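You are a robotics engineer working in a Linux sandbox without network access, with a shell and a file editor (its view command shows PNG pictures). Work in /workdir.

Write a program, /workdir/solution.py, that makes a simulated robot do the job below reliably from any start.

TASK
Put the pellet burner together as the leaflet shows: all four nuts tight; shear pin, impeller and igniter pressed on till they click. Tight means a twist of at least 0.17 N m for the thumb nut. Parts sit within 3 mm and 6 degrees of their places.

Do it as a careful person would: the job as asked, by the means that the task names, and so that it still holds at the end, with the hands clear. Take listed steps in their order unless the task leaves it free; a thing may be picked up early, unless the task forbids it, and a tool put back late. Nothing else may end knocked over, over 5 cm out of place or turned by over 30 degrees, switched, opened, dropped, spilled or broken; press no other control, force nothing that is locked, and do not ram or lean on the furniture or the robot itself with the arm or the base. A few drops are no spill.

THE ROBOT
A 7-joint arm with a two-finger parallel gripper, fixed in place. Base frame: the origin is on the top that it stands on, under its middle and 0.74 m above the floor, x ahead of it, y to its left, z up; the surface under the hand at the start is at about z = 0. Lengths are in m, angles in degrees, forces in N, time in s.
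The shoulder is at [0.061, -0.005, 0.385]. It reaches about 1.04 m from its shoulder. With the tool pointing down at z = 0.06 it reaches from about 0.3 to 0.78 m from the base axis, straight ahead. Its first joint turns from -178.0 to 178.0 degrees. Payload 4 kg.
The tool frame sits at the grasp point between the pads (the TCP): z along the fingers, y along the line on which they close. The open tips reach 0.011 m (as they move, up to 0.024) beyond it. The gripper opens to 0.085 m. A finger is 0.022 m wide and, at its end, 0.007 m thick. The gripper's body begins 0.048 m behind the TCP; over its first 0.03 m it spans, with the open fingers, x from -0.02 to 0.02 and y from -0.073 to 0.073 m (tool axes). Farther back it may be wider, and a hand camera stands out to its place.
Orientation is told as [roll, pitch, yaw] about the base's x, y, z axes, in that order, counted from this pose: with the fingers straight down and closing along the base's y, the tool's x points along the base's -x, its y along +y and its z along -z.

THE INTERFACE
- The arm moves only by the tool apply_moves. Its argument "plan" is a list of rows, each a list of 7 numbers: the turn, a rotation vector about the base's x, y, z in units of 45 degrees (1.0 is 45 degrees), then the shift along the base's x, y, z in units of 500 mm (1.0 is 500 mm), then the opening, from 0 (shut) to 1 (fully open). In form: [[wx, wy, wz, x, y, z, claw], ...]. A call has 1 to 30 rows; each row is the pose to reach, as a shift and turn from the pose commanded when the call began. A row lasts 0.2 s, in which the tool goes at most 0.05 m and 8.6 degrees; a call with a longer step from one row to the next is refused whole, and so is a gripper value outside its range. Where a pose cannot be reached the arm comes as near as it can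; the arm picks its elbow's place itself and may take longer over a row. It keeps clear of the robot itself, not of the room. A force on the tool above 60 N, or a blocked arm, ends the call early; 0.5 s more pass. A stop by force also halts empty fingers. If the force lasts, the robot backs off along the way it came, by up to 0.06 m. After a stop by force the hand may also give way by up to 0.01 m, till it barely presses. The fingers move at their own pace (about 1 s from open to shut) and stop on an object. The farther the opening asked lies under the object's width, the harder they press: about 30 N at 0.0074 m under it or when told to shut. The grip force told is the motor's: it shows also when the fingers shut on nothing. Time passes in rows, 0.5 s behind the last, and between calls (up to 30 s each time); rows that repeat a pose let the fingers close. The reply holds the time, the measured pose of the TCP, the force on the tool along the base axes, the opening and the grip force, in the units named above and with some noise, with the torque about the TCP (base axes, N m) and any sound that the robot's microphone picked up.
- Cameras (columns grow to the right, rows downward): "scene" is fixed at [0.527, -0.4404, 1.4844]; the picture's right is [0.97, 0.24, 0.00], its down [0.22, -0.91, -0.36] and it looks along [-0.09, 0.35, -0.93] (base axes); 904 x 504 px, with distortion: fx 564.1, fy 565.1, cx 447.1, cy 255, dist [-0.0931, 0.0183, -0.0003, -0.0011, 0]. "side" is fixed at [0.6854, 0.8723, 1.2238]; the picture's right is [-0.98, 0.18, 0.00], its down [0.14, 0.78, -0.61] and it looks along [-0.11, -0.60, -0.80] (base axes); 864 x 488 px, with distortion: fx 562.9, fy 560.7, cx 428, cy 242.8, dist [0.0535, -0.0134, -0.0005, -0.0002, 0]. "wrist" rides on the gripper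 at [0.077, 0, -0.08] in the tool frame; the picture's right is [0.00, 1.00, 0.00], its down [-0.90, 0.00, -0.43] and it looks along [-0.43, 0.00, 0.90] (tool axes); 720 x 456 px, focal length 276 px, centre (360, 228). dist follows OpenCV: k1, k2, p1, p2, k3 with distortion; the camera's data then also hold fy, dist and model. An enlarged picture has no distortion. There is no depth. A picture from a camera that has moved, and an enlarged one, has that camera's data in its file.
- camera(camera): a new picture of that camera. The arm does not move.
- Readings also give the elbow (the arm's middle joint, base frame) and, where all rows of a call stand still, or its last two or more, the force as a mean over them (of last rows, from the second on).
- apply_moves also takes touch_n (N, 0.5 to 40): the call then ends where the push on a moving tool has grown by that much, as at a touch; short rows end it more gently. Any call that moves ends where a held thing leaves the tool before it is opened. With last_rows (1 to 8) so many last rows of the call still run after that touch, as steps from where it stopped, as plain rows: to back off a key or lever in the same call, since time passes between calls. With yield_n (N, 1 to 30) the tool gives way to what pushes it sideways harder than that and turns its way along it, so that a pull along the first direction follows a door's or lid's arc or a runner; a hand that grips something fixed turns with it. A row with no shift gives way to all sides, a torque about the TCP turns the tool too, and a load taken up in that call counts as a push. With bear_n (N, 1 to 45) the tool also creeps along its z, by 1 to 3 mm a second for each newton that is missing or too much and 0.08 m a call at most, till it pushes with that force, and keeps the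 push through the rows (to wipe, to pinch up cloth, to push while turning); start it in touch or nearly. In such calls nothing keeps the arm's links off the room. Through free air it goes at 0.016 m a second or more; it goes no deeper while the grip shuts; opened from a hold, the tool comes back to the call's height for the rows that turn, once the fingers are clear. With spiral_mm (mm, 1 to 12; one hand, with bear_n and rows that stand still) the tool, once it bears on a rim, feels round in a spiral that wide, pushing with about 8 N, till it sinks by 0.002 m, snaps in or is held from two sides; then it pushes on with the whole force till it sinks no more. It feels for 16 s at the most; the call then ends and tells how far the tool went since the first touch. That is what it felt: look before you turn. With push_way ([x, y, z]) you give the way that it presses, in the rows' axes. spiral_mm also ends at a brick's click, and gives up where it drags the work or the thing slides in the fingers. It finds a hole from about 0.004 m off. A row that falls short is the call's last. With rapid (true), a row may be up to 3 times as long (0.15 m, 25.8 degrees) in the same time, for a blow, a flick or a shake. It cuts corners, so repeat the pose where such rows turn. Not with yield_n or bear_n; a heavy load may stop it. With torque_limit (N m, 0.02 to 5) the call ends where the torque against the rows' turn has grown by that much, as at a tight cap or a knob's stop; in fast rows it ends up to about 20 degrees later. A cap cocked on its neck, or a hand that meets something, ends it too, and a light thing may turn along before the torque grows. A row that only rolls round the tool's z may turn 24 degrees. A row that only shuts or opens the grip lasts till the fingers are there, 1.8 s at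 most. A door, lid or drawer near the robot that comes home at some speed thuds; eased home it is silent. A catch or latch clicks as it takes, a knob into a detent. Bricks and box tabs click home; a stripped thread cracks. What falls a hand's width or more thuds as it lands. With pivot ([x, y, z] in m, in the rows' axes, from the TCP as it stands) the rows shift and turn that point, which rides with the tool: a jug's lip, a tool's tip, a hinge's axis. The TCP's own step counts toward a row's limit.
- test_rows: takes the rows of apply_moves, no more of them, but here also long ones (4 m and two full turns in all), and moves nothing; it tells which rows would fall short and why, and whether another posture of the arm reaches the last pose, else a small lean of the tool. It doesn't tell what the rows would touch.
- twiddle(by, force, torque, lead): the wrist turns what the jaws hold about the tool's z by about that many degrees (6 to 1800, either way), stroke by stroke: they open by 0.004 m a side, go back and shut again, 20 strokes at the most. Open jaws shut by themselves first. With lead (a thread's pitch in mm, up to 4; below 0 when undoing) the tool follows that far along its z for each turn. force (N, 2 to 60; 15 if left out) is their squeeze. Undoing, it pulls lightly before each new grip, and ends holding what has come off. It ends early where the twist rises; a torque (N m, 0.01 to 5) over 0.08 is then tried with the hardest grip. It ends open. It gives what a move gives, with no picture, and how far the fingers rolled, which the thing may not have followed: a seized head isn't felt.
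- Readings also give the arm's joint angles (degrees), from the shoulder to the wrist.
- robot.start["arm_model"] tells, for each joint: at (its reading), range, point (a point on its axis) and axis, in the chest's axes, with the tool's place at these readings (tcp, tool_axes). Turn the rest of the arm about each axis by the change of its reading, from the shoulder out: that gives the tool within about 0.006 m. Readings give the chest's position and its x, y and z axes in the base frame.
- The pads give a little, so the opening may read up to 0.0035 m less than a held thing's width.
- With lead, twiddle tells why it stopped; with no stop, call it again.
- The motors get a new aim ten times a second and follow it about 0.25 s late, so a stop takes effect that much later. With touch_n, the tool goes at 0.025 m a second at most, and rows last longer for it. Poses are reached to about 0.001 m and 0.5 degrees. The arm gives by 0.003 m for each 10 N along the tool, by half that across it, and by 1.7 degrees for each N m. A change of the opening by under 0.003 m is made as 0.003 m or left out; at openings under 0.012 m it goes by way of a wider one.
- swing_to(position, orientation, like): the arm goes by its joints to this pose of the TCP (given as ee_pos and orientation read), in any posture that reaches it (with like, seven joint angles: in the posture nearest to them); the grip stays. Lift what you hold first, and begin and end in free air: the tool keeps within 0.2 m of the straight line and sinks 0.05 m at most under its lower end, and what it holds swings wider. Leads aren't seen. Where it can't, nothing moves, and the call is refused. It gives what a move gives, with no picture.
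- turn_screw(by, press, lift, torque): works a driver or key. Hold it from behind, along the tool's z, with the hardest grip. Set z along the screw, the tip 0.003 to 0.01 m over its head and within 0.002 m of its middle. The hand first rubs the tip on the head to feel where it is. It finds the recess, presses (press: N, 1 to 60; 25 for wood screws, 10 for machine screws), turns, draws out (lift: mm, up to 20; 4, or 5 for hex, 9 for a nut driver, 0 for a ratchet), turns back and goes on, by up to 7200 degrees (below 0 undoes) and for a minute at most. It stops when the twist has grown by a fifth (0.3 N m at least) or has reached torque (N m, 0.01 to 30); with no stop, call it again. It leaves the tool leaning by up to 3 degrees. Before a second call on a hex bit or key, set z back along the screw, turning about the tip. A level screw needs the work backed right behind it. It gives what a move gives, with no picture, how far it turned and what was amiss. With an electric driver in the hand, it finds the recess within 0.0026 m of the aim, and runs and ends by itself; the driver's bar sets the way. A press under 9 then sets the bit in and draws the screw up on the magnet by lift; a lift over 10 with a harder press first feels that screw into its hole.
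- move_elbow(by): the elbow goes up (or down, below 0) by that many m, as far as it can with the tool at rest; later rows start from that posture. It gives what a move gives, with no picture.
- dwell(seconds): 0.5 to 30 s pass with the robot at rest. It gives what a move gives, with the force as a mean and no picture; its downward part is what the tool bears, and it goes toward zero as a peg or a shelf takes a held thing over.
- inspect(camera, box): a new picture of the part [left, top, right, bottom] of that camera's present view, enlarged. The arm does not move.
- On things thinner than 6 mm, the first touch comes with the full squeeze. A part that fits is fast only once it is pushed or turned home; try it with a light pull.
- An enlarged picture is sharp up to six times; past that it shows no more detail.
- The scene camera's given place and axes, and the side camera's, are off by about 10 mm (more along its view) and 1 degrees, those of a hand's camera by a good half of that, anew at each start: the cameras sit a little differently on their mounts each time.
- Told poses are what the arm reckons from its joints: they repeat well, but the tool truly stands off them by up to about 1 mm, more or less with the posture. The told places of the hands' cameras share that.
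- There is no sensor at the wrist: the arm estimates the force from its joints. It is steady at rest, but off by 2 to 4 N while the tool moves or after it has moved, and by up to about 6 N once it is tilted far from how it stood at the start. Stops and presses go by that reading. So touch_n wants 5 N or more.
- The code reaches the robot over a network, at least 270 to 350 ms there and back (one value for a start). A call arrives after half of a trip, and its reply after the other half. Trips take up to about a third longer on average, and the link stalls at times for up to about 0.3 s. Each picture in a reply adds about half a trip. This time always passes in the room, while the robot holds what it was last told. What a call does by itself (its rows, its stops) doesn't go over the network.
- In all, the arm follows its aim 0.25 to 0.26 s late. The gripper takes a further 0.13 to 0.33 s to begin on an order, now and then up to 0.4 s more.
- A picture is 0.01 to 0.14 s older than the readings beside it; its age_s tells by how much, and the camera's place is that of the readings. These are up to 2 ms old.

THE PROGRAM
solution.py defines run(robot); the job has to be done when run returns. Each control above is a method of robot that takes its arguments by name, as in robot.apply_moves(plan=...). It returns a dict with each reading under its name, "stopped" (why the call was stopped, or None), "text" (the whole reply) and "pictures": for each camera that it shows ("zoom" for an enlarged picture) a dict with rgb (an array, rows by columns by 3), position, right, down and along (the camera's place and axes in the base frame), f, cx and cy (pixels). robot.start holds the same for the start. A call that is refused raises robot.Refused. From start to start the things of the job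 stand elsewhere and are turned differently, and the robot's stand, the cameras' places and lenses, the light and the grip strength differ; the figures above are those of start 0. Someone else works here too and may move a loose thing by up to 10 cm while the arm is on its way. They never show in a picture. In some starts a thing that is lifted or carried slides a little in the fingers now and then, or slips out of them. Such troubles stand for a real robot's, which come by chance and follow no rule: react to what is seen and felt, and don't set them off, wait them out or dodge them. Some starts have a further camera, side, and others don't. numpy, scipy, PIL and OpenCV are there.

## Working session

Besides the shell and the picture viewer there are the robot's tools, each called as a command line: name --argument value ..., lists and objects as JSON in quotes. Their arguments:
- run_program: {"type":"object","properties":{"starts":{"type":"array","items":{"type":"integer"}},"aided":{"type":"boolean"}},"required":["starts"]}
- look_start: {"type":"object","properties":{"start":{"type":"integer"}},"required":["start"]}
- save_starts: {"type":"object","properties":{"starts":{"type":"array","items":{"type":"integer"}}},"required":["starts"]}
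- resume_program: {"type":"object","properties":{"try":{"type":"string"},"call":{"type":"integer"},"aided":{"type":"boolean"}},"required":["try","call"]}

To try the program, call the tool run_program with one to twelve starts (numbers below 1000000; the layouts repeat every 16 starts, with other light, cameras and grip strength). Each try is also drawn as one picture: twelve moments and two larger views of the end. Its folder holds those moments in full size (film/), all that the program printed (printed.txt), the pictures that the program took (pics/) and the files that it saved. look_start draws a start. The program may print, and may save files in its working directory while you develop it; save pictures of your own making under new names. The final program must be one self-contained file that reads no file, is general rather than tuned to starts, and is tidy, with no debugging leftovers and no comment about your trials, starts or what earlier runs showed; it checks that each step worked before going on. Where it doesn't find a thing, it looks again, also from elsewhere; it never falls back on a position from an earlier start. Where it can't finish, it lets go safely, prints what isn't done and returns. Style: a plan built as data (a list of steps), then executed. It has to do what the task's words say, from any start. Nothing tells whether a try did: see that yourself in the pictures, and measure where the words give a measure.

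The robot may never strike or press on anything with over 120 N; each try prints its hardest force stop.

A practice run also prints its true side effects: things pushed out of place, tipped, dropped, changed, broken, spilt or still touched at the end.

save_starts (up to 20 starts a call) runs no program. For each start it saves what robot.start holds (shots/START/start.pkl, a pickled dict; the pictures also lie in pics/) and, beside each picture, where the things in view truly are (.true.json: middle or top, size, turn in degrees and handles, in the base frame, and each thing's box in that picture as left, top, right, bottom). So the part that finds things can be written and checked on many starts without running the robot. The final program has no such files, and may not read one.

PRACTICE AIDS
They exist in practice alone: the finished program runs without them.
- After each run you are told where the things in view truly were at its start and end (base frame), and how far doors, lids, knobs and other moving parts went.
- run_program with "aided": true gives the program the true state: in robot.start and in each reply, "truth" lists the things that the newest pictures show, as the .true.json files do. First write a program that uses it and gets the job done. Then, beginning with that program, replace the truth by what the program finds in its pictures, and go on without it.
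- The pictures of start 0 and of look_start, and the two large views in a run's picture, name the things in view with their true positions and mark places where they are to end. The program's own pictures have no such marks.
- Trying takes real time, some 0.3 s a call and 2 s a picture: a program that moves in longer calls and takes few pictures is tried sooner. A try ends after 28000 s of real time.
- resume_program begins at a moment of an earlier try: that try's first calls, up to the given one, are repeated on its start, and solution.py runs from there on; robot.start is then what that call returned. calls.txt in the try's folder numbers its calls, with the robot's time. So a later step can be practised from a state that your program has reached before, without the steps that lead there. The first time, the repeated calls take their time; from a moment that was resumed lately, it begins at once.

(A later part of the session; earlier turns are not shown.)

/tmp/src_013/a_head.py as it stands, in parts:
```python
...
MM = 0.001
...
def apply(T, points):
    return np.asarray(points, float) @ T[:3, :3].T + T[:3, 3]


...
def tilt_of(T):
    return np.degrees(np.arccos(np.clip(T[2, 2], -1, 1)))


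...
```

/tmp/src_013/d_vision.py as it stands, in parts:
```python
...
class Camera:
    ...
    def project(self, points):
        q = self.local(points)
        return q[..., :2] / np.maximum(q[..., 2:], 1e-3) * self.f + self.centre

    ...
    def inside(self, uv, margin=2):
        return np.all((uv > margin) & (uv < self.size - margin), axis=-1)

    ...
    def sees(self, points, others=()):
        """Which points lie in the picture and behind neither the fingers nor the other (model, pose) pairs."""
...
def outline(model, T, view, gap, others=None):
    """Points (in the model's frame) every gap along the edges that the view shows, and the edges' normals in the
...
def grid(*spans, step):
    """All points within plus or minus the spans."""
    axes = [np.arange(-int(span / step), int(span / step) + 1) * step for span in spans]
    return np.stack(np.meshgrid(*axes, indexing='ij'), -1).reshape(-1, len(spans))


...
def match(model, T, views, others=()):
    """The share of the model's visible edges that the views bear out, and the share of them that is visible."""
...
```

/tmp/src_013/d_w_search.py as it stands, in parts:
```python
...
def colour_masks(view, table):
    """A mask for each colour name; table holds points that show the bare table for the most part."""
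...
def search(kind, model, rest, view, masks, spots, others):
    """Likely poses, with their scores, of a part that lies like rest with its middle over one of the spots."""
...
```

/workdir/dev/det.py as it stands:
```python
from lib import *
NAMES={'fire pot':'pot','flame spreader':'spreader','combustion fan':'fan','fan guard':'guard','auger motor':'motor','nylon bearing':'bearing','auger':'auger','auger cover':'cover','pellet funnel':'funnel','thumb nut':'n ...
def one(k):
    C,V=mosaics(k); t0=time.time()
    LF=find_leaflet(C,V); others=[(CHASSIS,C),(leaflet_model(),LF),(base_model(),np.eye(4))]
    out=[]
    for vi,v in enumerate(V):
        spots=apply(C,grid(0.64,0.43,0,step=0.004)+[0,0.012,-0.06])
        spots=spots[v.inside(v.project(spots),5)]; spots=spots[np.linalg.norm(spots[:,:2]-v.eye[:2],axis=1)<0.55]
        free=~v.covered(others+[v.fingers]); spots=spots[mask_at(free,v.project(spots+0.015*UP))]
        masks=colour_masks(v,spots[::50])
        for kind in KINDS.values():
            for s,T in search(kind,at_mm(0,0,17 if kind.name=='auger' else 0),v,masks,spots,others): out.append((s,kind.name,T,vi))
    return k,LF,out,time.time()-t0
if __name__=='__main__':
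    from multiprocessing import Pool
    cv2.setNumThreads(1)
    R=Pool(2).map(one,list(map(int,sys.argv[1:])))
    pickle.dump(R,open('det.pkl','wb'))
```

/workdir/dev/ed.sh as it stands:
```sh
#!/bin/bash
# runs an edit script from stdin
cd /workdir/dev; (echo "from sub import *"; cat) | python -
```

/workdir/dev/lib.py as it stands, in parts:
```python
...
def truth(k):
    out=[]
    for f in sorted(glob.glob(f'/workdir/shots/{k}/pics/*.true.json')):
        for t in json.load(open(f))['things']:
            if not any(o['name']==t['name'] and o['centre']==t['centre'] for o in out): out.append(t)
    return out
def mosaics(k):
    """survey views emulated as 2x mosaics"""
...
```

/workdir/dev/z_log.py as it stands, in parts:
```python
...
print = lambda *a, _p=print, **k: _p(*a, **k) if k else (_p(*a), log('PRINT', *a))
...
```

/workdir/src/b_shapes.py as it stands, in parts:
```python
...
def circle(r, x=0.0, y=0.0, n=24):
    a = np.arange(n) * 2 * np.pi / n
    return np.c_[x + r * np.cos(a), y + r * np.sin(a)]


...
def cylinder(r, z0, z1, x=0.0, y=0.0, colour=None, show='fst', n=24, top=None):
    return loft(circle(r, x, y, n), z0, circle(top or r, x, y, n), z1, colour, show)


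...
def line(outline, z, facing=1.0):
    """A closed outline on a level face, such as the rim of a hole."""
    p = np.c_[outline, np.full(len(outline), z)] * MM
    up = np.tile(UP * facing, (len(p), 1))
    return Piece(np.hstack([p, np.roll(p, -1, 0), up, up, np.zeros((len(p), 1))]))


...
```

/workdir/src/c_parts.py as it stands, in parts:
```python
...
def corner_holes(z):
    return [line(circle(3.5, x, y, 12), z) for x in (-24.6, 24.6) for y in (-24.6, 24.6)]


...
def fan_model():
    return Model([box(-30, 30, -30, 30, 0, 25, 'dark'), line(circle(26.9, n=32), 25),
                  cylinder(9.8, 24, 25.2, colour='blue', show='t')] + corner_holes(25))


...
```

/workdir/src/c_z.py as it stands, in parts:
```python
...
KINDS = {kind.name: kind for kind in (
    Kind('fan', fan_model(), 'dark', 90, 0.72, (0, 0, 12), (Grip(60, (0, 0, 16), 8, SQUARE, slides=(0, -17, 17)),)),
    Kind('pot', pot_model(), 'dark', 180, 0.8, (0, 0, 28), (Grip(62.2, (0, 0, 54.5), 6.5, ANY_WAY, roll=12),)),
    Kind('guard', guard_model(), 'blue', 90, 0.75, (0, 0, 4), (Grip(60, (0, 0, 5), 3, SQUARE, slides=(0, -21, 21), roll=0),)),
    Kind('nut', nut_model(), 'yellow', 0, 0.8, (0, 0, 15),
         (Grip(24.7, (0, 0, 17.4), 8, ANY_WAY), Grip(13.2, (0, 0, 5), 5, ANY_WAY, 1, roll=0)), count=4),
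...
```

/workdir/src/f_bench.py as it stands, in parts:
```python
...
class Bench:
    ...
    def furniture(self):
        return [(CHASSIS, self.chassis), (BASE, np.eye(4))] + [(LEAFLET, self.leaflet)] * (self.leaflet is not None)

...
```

View /tmp/m.png

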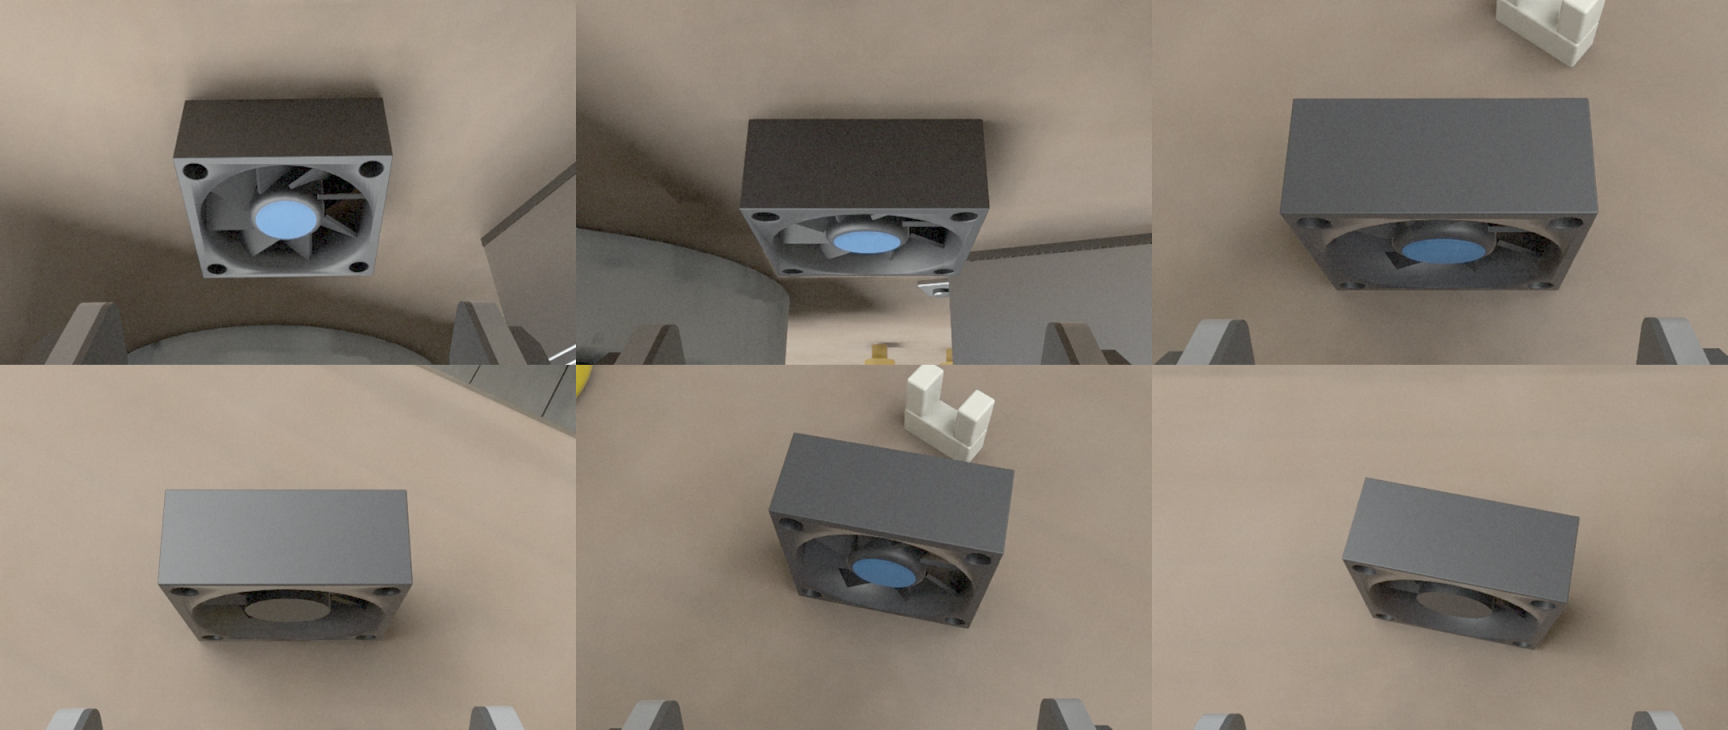

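```bash
cd /workdir; for f in runs/0{09,1?}_start*/log.txt; do grep -n "held thing left" $f | grep -v PRINT | head -3 | while IFS=: read n rest; do echo "## $f"; sed -n "$((n-1)),${n}p" $f | cut -c1-130; tail -n +$n $f | grep -m3 -E "refit|PRINT" | cut -c1-190; done; done 2>/dev/null | head -120
```

```text
## runs/010_start1/log.txt
[267 1118s]    . apply_moves 1  p [ 466.7 -187.7   42.1] F [3. 3. 2.] w 26.3 g 42 q [-29  57   0  93  -8  42 -14]  mean force: [1.
[268 1120s]    . apply_moves 4  p [ 464.5 -188.3  157. ] F [ 0.  2. -1.] w 0.0 g 22 q [-28  44   1  93  -7  55 -16] STOP stopped i
## runs/010_start1/log.txt
[268 1120s]    . apply_moves 4  p [ 464.5 -188.3  157. ] F [ 0.  2. -1.] w 0.0 g 22 q [-28  44   1  93  -7  55 -16] STOP stopped i
[268 1120s] TROUBLE in line_up a move was stopped: stopped in row 4: the held thing left the tool; the commanded pose is now the m
## runs/010_start1/log.txt
[268 1120s] TROUBLE in line_up a move was stopped: stopped in row 4: the held thing left the tool; the commanded pose is now the m
[268 1120s] TROUBLE in enter a move was stopped: stopped in row 4: the held thing left the tool; the commanded pose is now the mea
## runs/010_start2/log.txt
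[164 697s]    . apply_moves 1  p [ 511.1 -140.7   34.1] F [-1.  2.  2.] w 23.1 g 33 q [-19  54  -1 101   2  24  12]  mean force: [
[165 699s]    . apply_moves 3  p [ 510.4 -140.6  140.4] F [-1.  2.  1.] w 0.0 g 18 q [-19  42  -2 101   1  37  12] STOP stopped in
## runs/010_start2/log.txt
[165 699s]    . apply_moves 3  p [ 510.4 -140.6  140.4] F [-1.  2.  1.] w 0.0 g 18 q [-19  42  -2 101   1  37  12] STOP stopped in
[165 699s] TROUBLE in line_up a move was stopped: stopped in row 3: the held thing left the tool; the commanded pose is now the me
## runs/010_start2/log.txt
[165 699s] TROUBLE in line_up a move was stopped: stopped in row 3: the held thing left the tool; the commanded pose is now the me
[165 699s] TROUBLE in enter a move was stopped: stopped in row 3: the held thing left the tool; the commanded pose is now the meas
## runs/011_start1/log.txt
[177 324s] PRINT auger: the auger cannot be fitted as it is held
[178 327s]    . apply_moves 2  p [281.8  -3.3 200.8] F [-2. -0. -1.] w 0.0 g 33 q [-34  24   2 137 -37  43 -21] STOP stopped in ro
[178 327s] PRINT auger: a move was stopped: stopped in row 2: the held thing left the tool; the commanded pose is now the measured one
[215 371s] PRINT auger: there is no free way
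[215 371s] PRINT auger: there is no way to hold the auger
## runs/011_start4/log.txt
[188 382s]    . apply_moves 1  p [435.  -13.9  37.9] F [-1.  1.  0.] w 11.2 g 24 q [12 65 -1 88 21 62 59]  mean force: [-0.61, 1.3
[189 383s]    . apply_moves 4  p [435.4 -13.9 135.5] F [-1.  0.  1.] w 0.0 g 20 q [11 54 -2 90 21 71 62] STOP stopped in row 3: th
[189 383s] PRINT auger: a move was stopped: stopped in row 3: the held thing left the tool; the commanded pose is now the measured one
[199 397s] refit auger 0.75 (431.6 -33.4 11.3 | [-9.8 -0.1] 79.9) d[-2.23 -0.56 -1.26] r[ -1.23 -10.09  -0.58] vs-truth [ 3.86 17.71 -1.49] yaw 2 tilt 75 
[203 429s] refit auger 0.81 (430.9 -31.7 10.8 | [-18.2  -2.6] 79.4) d[-0.68  1.76 -0.58] r[ 0.98 -8.71 -0.72] vs-truth [ 3.88 19.26  1.53] yaw 1 tilt 75 
## runs/011_start8/log.txt
[243 512s] PRINT auger: the auger cannot be fitted as it is held
[244 514s]    . apply_moves 3  p [ 373.7 -101.5  131.6] F [-0. -0. -2.] w 0.0 g 28 q [ -3  49  -2 102  21  61  80] STOP stopped in
[244 514s] PRINT auger: a move was stopped: stopped in row 3: the held thing left the tool; the commanded pose is now the measured one
[256 566s] refit auger 1.26 (359.8 -134.3 11.4 | [-1.8 -2. ] 90.1) d[-0.58  1.63 -6.05] r[ 2.05 -1.15 -0.45] vs-truth [0.67 3.04 0.3 ] yaw 0 tilt 46 
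[256 566s] PRINT auger: the auger needs another hold
## runs/012_start2/log.txt
[121 234s] gauge d[-0.39 -0.18  0.61] r[ 0.25  0.52 -0.38] m [0.6  0.96] vs-truth [-0.08 -1.45  0.01] yaw 0 tilt 0 
[122 238s]    . apply_moves 6  p [365.3 447.4 318.2] F [-2. -0.  1.] w 33.2 g 1 q [66 31 -4 87 31 60 87] STOP heard: thud | stoppe
[122 238s] PRINT motor: a move was stopped: stopped in row 6: the held thing left the tool; the commanded pose is now the measured one
[129 246s] refit impeller 0.90 (311.9 271.0 1.2 | [ 0.1 -0.1] 20.8) d[-0.22  0.32  0.07] r[ 0.14  0.26 -0.26] vs-truth [-1.14 -2.    0.81] yaw -0 tilt 0 
[133 266s] refit motor 0.92 (376.4 465.2 0.1 | [0.1 0.6] 177.7) d[-0.71  0.45 -0.1 ] r[ 0.13 -0.19 -0.58] vs-truth [-1.12 -2.   -0.05] yaw -0 tilt 0 
## runs/013_start6/log.txt
[542 1737s]    . apply_moves 4  p [ 71.7 569.7 191.6] F [-2. -2. -0.] w 17.5 g 36 q [ 84  46  -3  78  -4  55 -14]  
[543 1741s]    . swing_to   p [ 70.5 598.3 192.6] F [-2.  2. -0.] w 0.0 g 27 q [89 49  1 71 -2 59 40] STOP heard: thud | stopped: 
[543 1741s] PRINT pin: a swing was stopped: the held thing left the tool; the commanded pose is now the measured one
[543 1741s] PRINT Stopped, as the pin could not be fitted. Not fitted: pin, cover, igniter, spreader, funnel.
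## runs/014_start3/log.txt
[491 1106s]    . apply_moves 10 {'touch_n': 6.0} p [434.6 331.6  28.2] F [2. 1. 2.] Mz -0.22 w 31.6 g 0 q [  53   70    4   67   1
[492 1108s]    . apply_moves 1  p [436.2 336.2  33.6] F [1. 1. 2.] Mz -0.12 w 0.0 g 25 q [  53   69    4   66   14   68 -149] STOP
[494 1111s] PRINT pin: the fingers did not close on the pin
[494 1111s] PRINT Stopped, as the pin could not be fitted. Not fitted: pin, cover, igniter, spreader, funnel.
## runs/014_start5/log.txt
[125 233s] gauge d[-0.09  0.07 -0.01] r[-0.21  0.48  0.18] m [0.74 0.75] vs-truth [ 0.71 -0.16  0.34] yaw -0 tilt 0 
[126 235s]    . apply_moves 3  p [ 473.8 -107.8  198.5] F [ 1. -1.  0.] Mz 0.00 w 0.0 g 22 q [-11  36   0  99   7  53  53] STOP st
[126 235s] PRINT auger: a move was stopped: stopped in row 3: the held thing left the tool; the commanded pose is now the measured one
[129 239s] refit auger 0.18 (429.8 -25.2 167.6 | [0.9 0.1] -65.1) d[0. 0. 0.] r[-0.  0.  0.] vs-truth [ 50.04  20.11 153.49] yaw 19 tilt 16 
[135 244s] refit rest 1.02 (459.9 -38.5 -1.1 | [-1.8  0.7] -90.4) d[-2.1  -0.17  0.76] r[ 0.57 -0.56 -0.57]  
## runs/014_start5/log.txt
[249 530s]    . apply_moves 1  p [ 52.3 444.2  33.1] F [0. 0. 2.] Mz -0.06 w 16.0 g 34 q [ 82  58   0  95 -21  40 -35]  mean force
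[250 531s]    . apply_moves 11 {'touch_n': 16.0} p [ 52.4 443.8  46.9] F [-0. -1.  0.] Mz 0.06 w 0.0 g 27 q [ 82  56   1  96 -21  
[250 531s] PRINT pin: the pin did not come up
[253 534s] refit pin 0.83 (32.1 434.3 20.4 | [84.6 -8.2] 119.0) d[ 4.79  5.7  -6.45] r[ 2.36 -1.63 -0.74] vs-truth [12.48  6.44 12.78] yaw -0 tilt 92 
[256 549s] refit pin 0.83 (28.8 432.3 17.4 | [85.  -7.9] 118.2) d[-3.28 -1.95 -3.08] r[-0.51  0.12 -0.73] vs-truth [9.3  4.33 9.61] yaw 0 tilt 92 
## runs/014_start5/log.txt
[267 578s]    . apply_moves 1  p [ 50.6 444.2  33.3] F [ 1. -0.  1.] Mz -0.04 w 16.0 g 33 q [ 80  57  -2  98 -22  37 -34]  mean fo
[268 581s]    . apply_moves 11 {'touch_n': 16.0} p [ 50.7 444.   86.3] F [2. 0. 0.] Mz -0.10 w 0.0 g 28 q [ 80  51  -1  99 -21  42
[268 581s] PRINT pin: the pin did not come up
[271 584s] refit pin 0.01 (24.4 430.0 66.2 | [86.9 -9.1] 118.0) d[0. 0. 0.] r[0. 0. 0.] vs-truth [-40.08 -27.93  57.96] yaw 0 tilt 92 
[283 616s] refit pin 1.17 (90.0 473.6 8.3 | [110.1  32.8] 1.1) d[-1.5  -0.83  0.26] r[-0.04 -3.44 -0.32] vs-truth [-0.3  -0.44 -1.47] yaw 0 tilt 92 
## runs/014_start8/log.txt
[132 264s]    . swing_to   p [330.1 227.7 174.5] F [ 0. -0. -2.] Mz 0.09 w 25.2 g 34 q [ 34  31  -1 116  -8  40  -7]  
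[133 266s]    . swing_to   p [196.6 352.9 175.1] F [-1.  1. -0.] Mz -0.02 w 0.0 g 28 q [ 61  32  -1 115 -12  38 -30] STOP heard: t
[133 266s] PRINT auger: a swing was stopped: the held thing left the tool; the commanded pose is now the measured one
[136 270s] refit auger 0.18 (191.6 256.9 143.8 | [-0.9 -0.4] 89.7) d[0. 0. 0.] r[-0.  0. -0.] vs-truth [-15.98  35.23 131.28] yaw 49 tilt 15 
[142 274s] refit guard 1.17 (372.4 342.8 0.0 | [-0.3  0.2] 74.9) d[-0.24  0.02  0.49] r[ 0.05 -0.11  0.04] vs-truth [ 1.38 -1.21 -0.55] yaw -0 tilt 0 
## runs/016_start3/log.txt
[271 463s]    . apply_moves 1  p [377.2 361.4  30. ] F [-0.  1.  1.] Mz 0.02 w 17.5 g 35 q [ 53  55   6 101 -11  24 -41]  mean for
[272 466s]    . apply_moves 11 {'touch_n': 16.0} p [377.1 361.6  75.5] F [1. 2. 1.] Mz -0.02 w 0.0 g 25 q [ 54  50   8 101 -10  29
[272 466s] PRINT pin: the pin did not come up
[275 469s] refit pin 0.09 (358.7 362.6 47.4 | [ 47.8 -50.1  24.3] 121.3) d[0. 0. 0.] r[0. 0. 0.] vs-truth [-11.87   0.3   37.09] yaw 0 tilt 180 
[292 501s] refit pin 1.13 (385.4 362.9 31.1 | [-179.8    0. ] 172.3) d[ 0.06  0.14 -0.6 ] r[-0.12  0.12 -4.62] vs-truth [ 0.36  0.88 -0.41] yaw 0 tilt 180 
## runs/016_start3/log.txt
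[295 507s]    . apply_moves 1  p [390.  366.   40.4] F [0. 1. 1.] Mz 0.00 w 4.8 g 31 q [47 66  0 71 -2 64 -4]  mean force: [0.18, 
[296 510s]    . apply_moves 11 {'touch_n': 16.0} p [390.2 366.2  88.8] F [1. 2. 1.] Mz -0.06 w 0.0 g 28 q [47 60  0 72 -2 68 -4] S
[296 510s] PRINT pin: the pin did not come up
[304 527s] refit pin 0.04 (481.6 373.2 15.6 | [110.5  23.5 -36.9] 45.7) d[0. 0. 0.] r[0. 0. 0.] vs-truth [82.89 10.54  1.38] yaw -0 tilt 92 
[311 538s] refit cover 0.97 (540.7 191.1 0.4 | [-0.5 -0.2] 74.8) d[-0.73  0.04 -0.34] r[-0.08  0.32  0.03] vs-truth [ 0.49  0.06 -0.21] yaw -0 tilt 0 
## runs/016_start3/log.txt
[767 1622s]    . apply_moves 2  p [459.2 355.  137.4] F [1. 2. 1.] Mz -0.11 w 17.5 g 35 q [ 51  44  15  99 -23  31 -52]  
[768 1626s]    . swing_to   p [441.2 353.8 129.3] F [ 2. -0.  2.] Mz -0.11 w 0.0 g 28 q [  59   47    6   97   30   36 -110] STOP 
[768 1626s] PRINT pin: a swing was stopped: the held thing left the tool; the commanded pose is now the measured one
[768 1626s] PRINT Stopped, as the pin could not be fitted. Not fitted: pin, impeller.
## runs/016_start5/log.txt
[172 297s]    . swing_to   p [ 251.6 -356.3  152.4] F [-2. -2.  0.] Mz -0.02 w 17.7 g 34 q [-78  50  -2  92 -21  66 102]  
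[173 300s]    . swing_to   p [  17.2 -493.   149.8] F [-4.  2.  0.] Mz -0.29 w 0.0 g 25 q [-117   61   -1   74  -36   78  137] STO
[173 300s] PRINT pin: a swing was stopped: the held thing left the tool; the commanded pose is now the measured one
[176 303s] refit pin 0.10 (58.2 -487.8 130.2 | [ 40.8 -41.8  16.5] -46.1) d[0. 0. 0.] r[-0.  0. -0.] vs-truth [ -3.87  -3.49 129.42] yaw -0 tilt 92 
[182 313s] refit nut 1.16 (34.3 -505.1 0.1 | [-0.1  0.1] 7.6) d[-0.91 -0.19  0.37] r[-0.11  0.21  3.93] vs-truth [ 1.36 -0.1  -0.4 ] yaw -0 tilt 0 
## runs/017_start3/log.txt
[90 161s] gauge d[-0.04 -0.21 -0.08] r[ 0.27 -0.   -0.06] m [0.7  0.94] vs-truth [0.11 0.18 0.39] yaw -0 tilt 0 
[91 163s]    . apply_moves 2  p [208.6  89.4 165.1] F [1. 2. 1.] Mz 0.11 w 49.1 g 0 q [ 30  27   1 137  -2  36  -1] STOP heard: th
[91 163s] PRINT fan: a move was stopped: stopped in row 2: the held thing left the tool; the commanded pose is now the measured one
[94 167s] refit fan 0.23 (203.0 87.4 135.4 | [-0.  0.] 26.9) d[0. 0. 0.] r[0. 0. 0.] vs-truth [  6.01  -2.55 135.  ] yaw -44 tilt 0 
[100 170s] refit motor 0.97 (370.4 123.2 -0.4 | [-0.   0.1] 28.6) d[ 0.11  1.36 -0.01] r[0.27 0.04 0.  ] vs-truth [ 0.42  0.39 -0.13] yaw -0 tilt 0 
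## runs/017_start8/log.txt
[536 1362s]    . apply_moves 1  p [ 187.2 -237.5   98.9] F [ 7. -6. -1.] Mz 0.19 w 19.2 g 34 q [-54  37   4 139  27   6  40]  mean
[537 1364s]    . apply_moves 30 {'torque_limit': 0.27} p [ 190.9 -232.8   99.9] F [ 2.  3. -0.] Mz 0.07 w 0.0 g 28 q [-55  37   2 
[595 1507s] refit bearing 1.16 (1.1 277.2 0.1 | [-0.2  0.1] 34.1) d[-1.16 -0.03 -0.09] r[-0.31  0.14 -0.14] vs-truth [ 0.08 -0.73 -0.13] yaw 0 tilt 0 
[609 1536s] refit bearing 1.17 (529.0 140.8 -0.2 | [-0.3  0.2] 60.1) d[-0.93 -0.84 -0.69] r[-0.42 -0.38  0.09] vs-truth [-1.02 -1.08 -0.35] yaw 0 tilt 0 
[614 1545s] refit bearing 1.15 (530.2 140.6 -0.0 | [-0.4 -0.1] 60.2) d[ 1.16 -0.23  0.13] r[ 0.2  -0.19  0.16] vs-truth [ 0.09 -1.36 -0.22] yaw 0 tilt 0 
## runs/017_start8/log.txt
[867 2028s]    . apply_moves 1  p [435.8 196.7  43. ] F [-0.  2.  0.] Mz 0.17 w 49.2 g 34 q [28 55  0 97  3 40  4]  mean force: [0
[868 2030s]    . apply_moves 11 {'touch_n': 16.0} p [435.7 196.9  77.8] F [-0.  1. -1.] Mz -0.20 w 36.0 g 1 q [28 51 -1 98  3 44  
[868 2030s] PRINT cover: the cover did not come up
[871 2034s] refit cover 0.86 (430.5 198.1 0.1 | [-0.1  0.5] 36.0) d[ -2.81   3.88 -34.29] r[-0.06  0.03  0.64] vs-truth [ 0.62  0.21 -0.51] yaw -0 tilt 0 
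[874 2037s] refit cover 0.85 (430.4 197.7 0.1 | [-0.1  0.8] 35.9) d[-0.07 -0.38  0.06] r[-0.19  0.31 -0.1 ] vs-truth [ 0.68 -0.1  -0.45] yaw -0 tilt 0 
## runs/017_start9/log.txt
[739 1598s]    . apply_moves 1  p [432.2 218.4  43.8] F [-0. -0. -0.] Mz 0.17 w 48.8 g 30 q [ 18  51  -7 115 -31  12 -82]  mean fo
[740 1601s]    . apply_moves 11 {'touch_n': 16.0} p [432.6 217.7  78.6] F [-0. -0. -0.] Mz 0.08 w 38.5 g 0 q [ 20  46  -4 115 -30 
```

```bash
cd /workdir; cat dev/plan.py; sed -n 1,36p src/c_parts.py; sed -n 66,177p src/c_parts.py
```

```text
from lib import *
from det import NAMES
NAMES=dict(NAMES,**{'igniter rod':'igniter','shear pin':'pin'})
CAL=pickle.load(open('/workdir/dev/cal.pkl','rb')); DET={r[0]:r for r in pickle.load(open('/workdir/dev/det.pkl','rb'))}
class FakeHand: pass
def world(k):
    st=pickle.load(open(f'/workdir/shots/{k}/start.pkl','rb'))
    kin=Kinematics(st); b=Bench(kin,CAL[k][0])
    b.leaflet=DET[k][1] if k in DET else b.chassis@at_mm(0,220,-60)
    for t in truth(k):
        if t['name'] not in NAMES: continue
        K=KINDS[NAMES[t['name']]]; T=pose(yaw=t['yaw']); T=shifted(T,t['centre']-apply(T,K.model.middle))
        if K.name not in('auger','pin','igniter'): T[2,3]=0
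        if any(o.kind is K and apart(o.pose,T)<0.01 for o in b.things): continue
        b.things.append(Thing(K,T))
    ig=b.named('igniter')[0].pose
    b.things.append(Thing(KINDS['stand'],ig@inverse(IN_STAND['igniter'])))
    if k in DET:
        c=[(s,T) for s,n,T,v in DET[k][2] if n=='rest']
        if c: b.things.append(Thing(KINDS['rest'],max(c,key=lambda x:x[0])[1]))
    b.things.append(Thing(KINDS['mug'],b.chassis@at_mm(-525,350,-60)))
    h=FakeHand(); h.bench=b; h.kinematics=kin; h.hand=h
    return b,h
def desc(h): 
    return f"t{tool_tilt(h.tool):.0f}"+("P" if abs(h.width-0.026)<1e-4 else "")+(f"r{angle_between(h.tool,h.coming):.0f}" if angle_between(h.tool,h.coming)>1 else '')
def do(b,f):
    s=''; step=f.step
    for _ in range(5):
        c=f.choose()
        if c is None:
            th=b.named(step.part)[0]
            try: tool,shift=best_push(b,th)
            except Trouble: return s+'NONE',None
            th.pose=shifted(th.pose,shift-0.006*unit(shift)); s+='PUSH>'; continue
        th,h,op=c
        c,rel=f.release_for(th,h,{})
        s+=desc(h)+(f"o{(op-h.width)*500:.0f}" if op-h.width<0.013 else '')
        if rel: 
            th.pose=f.seat()@rel.turn
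            if step.part=='nut':
                th.pose=shifted(th.pose,6*MM*UP)
                try: st=best_stroke(b,th); s+=f"s{15*(len(st)-1)}l{tool_tilt(st[0]):.0f}"
                except Trouble: s+='NOSTROKE'
                th.pose=shifted(th.pose,-6*MM*UP)
            th.seated=inverse(b.chassis)@th.pose
            return s+(f"d{rel.drop}" if rel.drop else '')+(f"c{c:.0f}" if c>1.5 else ''),th
        _,rest,stays=best_rest(th.kind,h); th.pose=pose(th.middle*[1,1,0])@rest
        th.pose,_=parking_place(b,th,h,rest,f.fitting_holds(th) if stays else []); s+=f'>PARK{tilt_of(rest):.0f}>'; f.parkings+=1
        if not stays:
            r=min(th.kind.rests,key=lambda r:abs(tilt_of(r)-tilt_of(th.pose))); ax=unit(np.cross(UP,th.pose[:3,2]))
            T=turned(th.pose,ax*(tilt_of(r)-tilt_of(th.pose)),th.middle); th.pose=T; th.pose=shifted(T,-th.corners[:,2].min()*UP)
    return s+'LOOP',None
def one(k,prep=None):
    b,h=world(k); out=[]; t0=time.time()
    for step in PLAN:
        f=Fitter(h,step)
        if not b.named(step.part): continue
        if prep: prep(b,step)
        s,th=do(b,f)
        if th is None and b.named(step.part):
            th=b.named(step.part)[0]; th.pose=f.seat(); th.seated=inverse(b.chassis)@th.pose
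        out.append(step.part[:3]+':'+s)
    return f"{k} {time.time()-t0:.0f}s "+' '.join(out)
if __name__=='__main__':
    from multiprocessing import Pool
    for r in Pool(2).imap(one,list(map(int,sys.argv[1:])) or range(16)): print(r,flush=True)
# ---------------------------------------------------------------- the burner's parts (mm, origin under the middle)

DECK = 60.0      # height of the chassis' top, which is the origin of the chassis
AXIS = -17.5     # the auger's line on the chassis
FAN_AT, POT_AT, IGNITER_AT = (-20.0, 60.8), (112.3, AXIS), (158.7, 27.7)
FAN_STUDS = [(FAN_AT[0] + d, FAN_AT[1] + d) for d in (-24.6, 24.6)]
POT_STUDS = [(POT_AT[0], AXIS + d) for d in (62.4, -62.4)]
LYING = pose(rotation=turn([0, 90, 0]))


def stud(r, height, x, y, foot=0.0):
    neck = height - 0.6 * r
    return [cylinder(r, foot, neck, x, y, show='s', n=12), cylinder(r, neck, height, x, y, show='t', n=12, top=0.65 * r)]


def corner_holes(z):
    return [line(circle(3.5, x, y, 12), z) for x in (-24.6, 24.6) for y in (-24.6, 24.6)]


def chassis_model():
    pieces = [box(-180.3, 180.3, -97.9, 97.9, -DECK, 0, show='t'), line(circle(20.3, *FAN_AT, 20), 0),
              line(circle(32.7, *POT_AT, 20), 0), line(circle(5.8, *IGNITER_AT, 20), 0),
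              box(-52.1, 76.2, AXIS - 16.6, AXIS + 16.6, 0, 4.7, show='t'),
              box(-72.2, -55.3, AXIS - 17.1, AXIS + 17.1, 0, 7, show='t')]
    for side, fan, pot in zip((-1, 1), FAN_STUDS, POT_STUDS):
        def span(a, b):
            return sorted((AXIS + side * a, AXIS + side * b))
        pieces += stud(4, 16.1, -145.6, AXIS + side * 36.1) + stud(2.5, 46, *fan) + stud(2.5, 17.2, *pot)
        pieces += [box(-52.1, 76.2, *span(16.6, 20.6), 0, 17.4, show='s'),
                   loft(rect(-52.1, 76.2, *span(16.6, 20.6)), 17.4, rect(-52.1, 76.2, *span(16.6, 18.7)), 21.2,
                        show='t'),
                   box(-54.9, -51.4, *span(21, 26.5), 0, 8, show=''), box(75.4, 78.9, *span(21, 26.5), 0, 8, show='')]
        pieces += [box(x - 12, x + 12, *sorted((side * 97.9, side * 121)), -DECK, 7 - DECK, show='') for x in (-130, 130)]
    return Model(pieces)


        wall, lip = (rect(21.4, 56, *sorted((side * inner, side * 10))) for inner in (6.7, 8.1))
        coupling += [loft(wall, 12.5, wall, 21.9, show='s'), loft(wall, 21.9, lip, 24.7, show='st')]
    return Model([box(-21.8, 21.8, -46.1, 46.1, 0, 3.9, 'grey', 't'), box(-21.4, 21.4, -24.3, 24.3, 3.9, 38.4, 'grey', 'so'),
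                  box(-19.75, 19.75, -8, 21.8, 38.4, 58.3, 'grey', 'st'), box(-13.5, 13.5, -23.4, -8, 40, 55.7, 'orange', 'o'),
                  cylinder(8, 58.3, 62.5, 0, 6, 'yellow'), *stud(2.5, 74.6, 0, 6, 62.5), *coupling,
                  line(circle(5, 0, -36.2, 12), 3.9), line(circle(5, 0, 36.2, 12), 3.9)])


def auger_model():
    """Its origin is the middle of the pin hole; it lies along x."""
    pieces = [box(-11.8, 15.9, -6, 6, -5.9, 5.9, 'grey'), cylinder(5.9, 15.9, 174.4, 0, 0, 'grey', 'st').moved(LYING),
              line(circle(3.3, n=12), 5.9), line(circle(3.3, n=12), -5.9, -1)]
    turns = np.linspace(0, 5, 101)
    out = np.c_[0 * turns, np.cos(2 * np.pi * turns), np.sin(2 * np.pi * turns)]
    for start in (51.9, 54.0):
        rim = (13.9 * out + np.outer(start + 24 * turns, [1, 0, 0])) * MM
        pieces.append(Piece(np.hstack([rim[:-1], rim[1:], out[:-1], out[1:], np.zeros((100, 1))])))
    return Model(pieces)


def impeller_model():
    blade = box(7, 26.3, -7.15, 7.15, -0.9, 0.9, 'white').moved(pose([0, 0, 4.3 * MM], turn([30, 0, 0])))
    return Model(rounded([(8.1, 0), *fillet(8.1, 22, 2.3)], 'white') + [blade.moved(pose(yaw=60 * k)) for k in range(6)])


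def pin_model():
    shaft = rounded([(1.5, 0), (2.4, 1.4), (2.4, 18)], show='fso')
    return Model(shaft + rounded([(9, 18), *fillet(9, 31.1, 2.2)], 'red', 'fso'))


def igniter_model():
    rod = rounded([(3, 0), (4.6, 1.8), (4.6, 48.2)], show='fso')
    return Model(rod + rounded([(8.55, 48.2), (8.55, 72.4), (5.1, 76.4)], 'white', 'fso') + [line(circle(5.1), 76.4)])


def cover_model():
    return Model([box(-62.1, 62.1, -24.4, 24.4, 36.4, 39.3, 'red', 't'), box(-62.1, 62.1, -24.4, -21.5, 0, 39.2, 'red', 'fs'),
                  box(-62.1, 62.1, 21.5, 24.4, 0, 39.2, 'red', 'fs'), box(-50.1, -18.3, -15.9, 15.9, 39.3, 46.8, show='st'),
                  line(square(13.2, -34.2), 46.8)])


def spreader_model():
    return Model([cylinder(26.2, 0, 8.5, show='fs'), cylinder(31.2, 8.5, 11.6), cylinder(27.4, 31.8, 42.1, colour='steel', n=32),
                  cylinder(27, 42.1, 46, colour='steel', show='', top=8), cylinder(20, 11.6, 31.8, show='')])


def funnel_model():
    return Model([loft(square(10.8), 0, square(12.2), 9, show='f'), loft(square(14.2), 9, square(26), 32, show=''),
                  box(-26.1, 26.1, -26.1, 26.1, 32, 46.1, 'grey', 'ft'), line(square(24), 46.1)])


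def block_model():
    return Model([box(-39.9, 39.9, -20.1, 20.1, 0, 56, 'wood')])


def rest_model():
    """The low wooden rest of the auger."""
    return Model([box(-85.5, 85.5, -22.5, 22.5, 0, 6, 'wood', 't'), box(-78.5, -56.5, -22.5, 22.5, 6, 14, 'wood', 't')])


def mug_model():
    return Model([cylinder(38.5, 0, 94, colour='yellow'), line(circle(35), 94)])


def leaflet_model():
    sheet = box(-210, 210, 0, 299, -2, 0, show='t').moved(pose([0, 0, 6 * MM], turn([60, 0, 0])))
    return Model([sheet, box(-210, 210, 0, 190, 0, 6, show=''), box(-210, 210, 140, 190, 6, 235, show='')])


def base_model():
    """The robot's own foot, plate, column and mast."""
    return Model([cylinder(122, 0, 69), box(-127, 122, -131, 217, 69, 103), cylinder(55, 103, 430, 60, 0, n=12),
                  cylinder(52, 103, 120, -55, 168, n=12), cylinder(38, 120, 900, -55, 168, n=12)])


def room_model():
    """The table that the chassis is screwed to, and the wall behind it."""
    return Model([box(-650, 650, -425, 450, -300, 0), box(-1200, 1200, 450, 900, 0, 1500)])


def at_mm(x, y, z):
    return pose(np.array([x, y, z]) * MM)


IN_STAND = {'igniter': at_mm(-20, 0, 8), 'pin': at_mm(20, 0, 38)}
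CHASSIS, LEAFLET, BASE, ROOM = chassis_model(), leaflet_model(), base_model(), room_model()
MAST, MUG_HANDLE = Model([cylinder(58, 120, 1100, -55, 168, n=12)]), Model([cylinder(72, 15, 85, n=12)])


def hand_boxes(opening):
    """Boxes (x0, x1, y0, y1, z0, z1; mm in the tool frame) round the hand and wrist at this opening (m)."""
    half, tip = opening / MM / 2, tip_reach(opening) / MM
    knuckle = 57 + 0.39 * half
    finger = [(-11, 11, half, half + 7.5, tip - 20, tip), (-11, 11, half, half + 13, tip - 38, tip - 20),
              (-14, 14, half + 3, half + 24, tip - 48, tip - 38), (-20, 20, half + 2, half + 31, tip - 62, tip - 48),
              (-20, 20, 0, knuckle, -95, min(tip - 62, -48))]
    mirrored = [(x0, x1, -y1, -y0, z0, z1) for x0, x1, y0, y1, z0, z1 in finger]
    body = [(-40, 40, -42, 42, -142, -68), (-47, 47, -47, 47, -355, -142), (30, 108, -24, 24, -122, -68),
            (-64, -30, -28, 28, -135, -68), (30, 88, -52, 52, -180, -135)]
    return np.array(finger + mirrored + body)


def tip_reach(opening):
    """How far the finger tips stand beyond the tool point at this opening."""
    return (np.sqrt(57.15 ** 2 - (opening / MM / 2 - 4.9) ** 2) - 32.4) * MM


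@functools.cache
def finger_model(opening):
    return Model([box(*b, show='') for b in hand_boxes(opening)[[0, 1, 2, 3, 5, 6, 7, 8]]])
```

```bash
cd /workdir; cp -r src /tmp/src_bak_018; dev/ed.sh <<'E'
sub('src/c_parts.py', '''def corner_holes(z):
    return [line(circle(3.5, x, y, 12), z) for x in (-24.6, 24.6) for y in (-24.6, 24.6)]''', '''def corner_holes(z, facing=1):
    return [line(circle(3.5, x, y, 12), z, facing) for x in (-24.6, 24.6) for y in (-24.6, 24.6)]''')
sub('src/c_parts.py', '''line(circle(26.9, n=32), 25),
                  cylinder(9.8, 24, 25.2, colour='blue', show='t')] + corner_holes(25))''', '''line(circle(26.9, n=32), 25), line(circle(26.9, n=32), 0, -1),
                  cylinder(9.8, 24, 25.2, colour='blue', show='t')] + corner_holes(25) + corner_holes(0, -1))''')
E
cat > dev/rest_test.py <<'E'
from lib import *
from det import NAMES
NAMES=dict(NAMES,**{'igniter rod':'igniter','shear pin':'pin'})
def evid(model,T,view,others):
    hit,seen=match(model,T,[view],others)
    return hit,len(outline(model,T,view,MM,others)[0])
def one(k):
    ch,views=mosaics(k); b=Bench(None,ch); out=[]
    for t in truth(k):
        n=NAMES.get(t['name'])
        if n in(None,'auger','pin','igniter') or not KINDS[n].grips: continue
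        K=KINDS[n]; c=np.array(t['centre'])
        vs=[v for v in views if v.sees(c[None]+grid(.03,.03,0,step=.03),b.furniture()).all()]
        if not vs: continue
        v=min(vs,key=lambda v:np.linalg.norm(v.eye-c))
        tab=apply(b.table,grid(.6,.4,0,step=.03)); tab=tab[v.inside(v.project(tab),5)]
        masks=colour_masks(v,tab); spots=c*[1,1,0]+grid(.04,.04,0,step=.004); res=[]
        for r in K.rests:
            f=search(K,K.model,r,v,masks,spots,b.furniture())
            if not f: continue
            s,T=max(f,key=lambda x:x[0]); h,L=evid(K.model,T,v,b.furniture())
            res.append((round(tilt_of(r)),s,h,L))
        if not res: continue
        up=res[0]; rest=res[1:] or [(0,0,0,0)]
        o=max(rest,key=lambda x:x[1]-x[0]/2000); e=max(rest,key=lambda x:(x[2]-.4)*x[3])
        out.append(f"{k} {n:9s} up {up[1]:.2f} ev {(up[2]-.4)*up[3]:4.0f} | best other {o[0]:3d} {o[1]:.2f} {'WRONG' if o[1]-o[0]/2000>up[1] else '     '} | by ev {e[0]:3d} {(e[2]-.4)*e[3]:4.0f} {'EVWRONG' if (e[2]-.4)*e[3]>(up[2]-.4)*up[3] else ''}")
    return out
if __name__=='__main__':
    from multiprocessing import Pool
    print({n:[round(tilt_of(r)) for r in K.rests] for n,K in KINDS.items()})
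    rows=[l for o in Pool(2).imap(one,map(int,sys.argv[1:])) for l in o]
    for l in sorted(rows,key=lambda l:l.split()[1]): print(l)
E
cd dev; time python rest_test.py 0 2 3 5 6 9
```

```text
{'fan': [0, 90, 180], 'pot': [0, 44, 44, 50, 50, 44, 56, 56, 90, 90, 90, 180], 'guard': [0, 90, 180], 'nut': [0, 65, 90, 180], 'bearing': [0, 90, 90, 180], 'motor': [0, 91, 90, 114, 111, 114, 114, 134, 137, 144, 146, 145], 'auger': [0, 30, 30, 60, 60, 90], 'impeller': [0, 142, 147, 147, 180], 'pin': [90, 180], 'igniter': [85, 180], 'cover': [0, 90, 90, 90, 90, 175], 'spreader': [0, 60, 97, 180], 'funnel': [0, 64, 180], 'stand': [0], 'rest': [0], 'mug': [0]}
0 bearing   up 0.75 ev   59 | best other  90 0.49       | by ev 180    9 
3 bearing   up 0.80 ev   64 | best other  90 0.49       | by ev  90   19 
5 bearing   up 0.98 ev   65 | best other  90 0.65       | by ev  90   19 
6 bearing   up 0.87 ev   48 | best other  90 0.72       | by ev  90   24 
9 bearing   up 0.95 ev   67 | best other  90 0.53       | by ev 180    9 
0 cover     up 1.00 ev  365 | best other  90 0.65       | by ev  90  180 
2 cover     up 0.97 ev  278 | best other  90 0.65       | by ev  90   99 
3 cover     up 0.86 ev  267 | best other  90 0.56       | by ev  90  108 
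5 cover     up 0.98 ev  317 | best other  90 0.70       | by ev  90  146 
6 cover     up 1.06 ev  381 | best other 175 0.76       | by ev 175  217 
9 cover     up 0.96 ev  278 | best other  90 0.59       | by ev  90  126 
0 fan       up 0.58 ev   33 | best other 180 1.00 WRONG | by ev 180  234 EVWRONG
2 fan       up 1.11 ev  281 | best other 180 1.08       | by ev 180  264 
3 fan       up 0.43 ev  -44 | best other 180 1.02 WRONG | by ev 180  208 EVWRONG
5 fan       up 0.50 ev  -10 | best other 180 1.07 WRONG | by ev 180  231 EVWRONG
6 fan       up 0.49 ev  -21 | best other 180 1.07 WRONG | by ev 180  234 EVWRONG
9 fan       up 1.07 ev  238 | best other 180 1.02       | by ev 180  214 
2 funnel    up 0.91 ev  169 | best other  64 0.60       | by ev 180   54 
3 funnel    up 0.97 ev  193 | best other 180 0.94       | by ev 180  137 
5 funnel    up 1.10 ev  246 | best other 180 0.94       | by ev 180  138 
6 funnel    up 1.13 ev  202 | best other 180 0.95       | by ev 180  125 
9 funnel    up 1.08 ev  212 | best other 180 0.92       | by ev 180  116 
0 guard     up 0.96 ev  349 | best other 180 1.14 WRONG | by ev 180  129 
2 guard     up 0.94 ev  302 | best other 180 1.12 WRONG | by ev 180  128 
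3 guard     up 0.96 ev  326 | best other 180 1.15 WRONG | by ev 180  126 
5 guard     up 1.00 ev  370 | best other 180 1.13 WRONG | by ev 180  130 
6 guard     up 1.11 ev  344 | best other 180 1.20 WRONG | by ev 180  120 
9 guard     up 0.99 ev  329 | best other 180 1.13 WRONG | by ev 180  128 
0 impeller  up 0.87 ev  155 | best other 180 0.82       | by ev 180  123 
2 impeller  up 0.78 ev  100 | best other 180 0.71       | by ev 180   78 
3 impeller  up 0.92 ev  137 | best other 180 0.84       | by ev 180  104 
5 impeller  up 0.86 ev  134 | best other 180 0.77       | by ev 180   93 
6 impeller  up 0.89 ev  153 | best other 180 0.76       | by ev 180  115 
9 impeller  up 0.90 ev  140 | best other 180 0.79       | by ev 180  107 
0 motor     up 0.92 ev  281 | best other 114 0.56       | by ev 114   48 
2 motor     up 0.84 ev  214 | best other  91 0.33       | by ev 145   -1 
3 motor     up 0.92 ev  279 | best other 114 0.52       | by ev 114   20 
5 motor     up 0.92 ev  254 | best other 114 0.59       | by ev 114   70 
6 motor     up 1.00 ev  328 | best other 114 0.54       | by ev 114   44 
9 motor     up 0.88 ev  253 | best other 146 0.43       | by ev 145   21 
0 nut       up 1.07 ev   68 | best other 180 0.87       | by ev 180   51 
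0 nut       up 1.07 ev   67 | best other 180 0.79       | by ev 180   40 
0 nut       up 1.05 ev   64 | best other 180 0.82       | by ev 180   45 
2 nut       up 1.00 ev   58 | best other 180 0.72       | by ev 180   29 
2 nut       up 0.37 ev   49 | best other  65 0.19       | by ev 180   17 
2 nut       up 0.92 ev   49 | best other 180 0.66       | by ev 180   23 
2 nut       up 1.10 ev   73 | best other 180 0.86       | by ev 180   49 
3 nut       up 0.97 ev   54 | best other 180 0.72       | by ev 180   30 
3 nut       up 1.06 ev   62 | best other 180 0.77       | by ev 180   34 
3 nut       up 0.97 ev   51 | best other 180 0.73       | by ev 180   31 
5 nut       up 0.94 ev   51 | best other 180 0.69       | by ev 180   26 
5 nut       up 1.14 ev   66 | best other 180 0.81       | by ev 180   39 
5 nut       up 1.10 ev   72 | best other 180 0.84       | by ev 180   47 
5 nut       up 0.96 ev   51 | best other 180 0.71       | by ev 180   29 
6 nut       up 0.70 ev   51 | best other 180 0.41       | by ev 180   24 
6 nut       up 0.95 ev   53 | best other 180 0.69       | by ev 180   26 
6 nut       up 0.93 ev   46 | best other 180 0.70       | by ev 180   26 
6 nut       up 0.88 ev   51 | best other 180 0.62       | by ev 180   24 
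9 nut       up 0.92 ev   47 | best other 180 0.69       | by ev 180   27 
9 nut       up 1.04 ev   60 | best other 180 0.77       | by ev 180   36 
9 nut       up 0.60 ev   12 | best other  65 0.53       | by ev  65    5 
9 nut       up 1.06 ev   67 | best other 180 0.82       | by ev 180   44 
0 pot       up 0.75 ev  339 | best other  44 0.36       | by ev 180   86 
2 pot       up 0.76 ev  306 | best other  44 0.51       | by ev  44   66 
3 pot       up 0.77 ev  253 | best other  90 0.43       | by ev 180  106 
5 pot       up 0.89 ev  346 | best other  50 0.34       | by ev 180   24 
6 pot       up 1.00 ev  354 | best other 180 0.78       | by ev 180  167 
9 pot       up 0.92 ev  326 | best other  90 0.42       | by ev  56   33 
0 spreader  up 0.58 ev   24 | best other  60 0.38       | by ev  60  -38 
2 spreader  up 0.96 ev  138 | best other  60 0.59       | by ev  60   16 
3 spreader  up 1.05 ev  167 | best other  60 0.55       | by ev  60    5 
5 spreader  up 1.05 ev  179 | best other  60 0.54       | by ev 180   17 
6 spreader  up 1.06 ev  186 | best other 180 0.60       | by ev 180   24 
9 spreader  up 1.11 ev  189 | best other  60 0.56       | by ev 180   38 
real	0m26.952s
user	0m51.327s
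sys	0m1.331s
```

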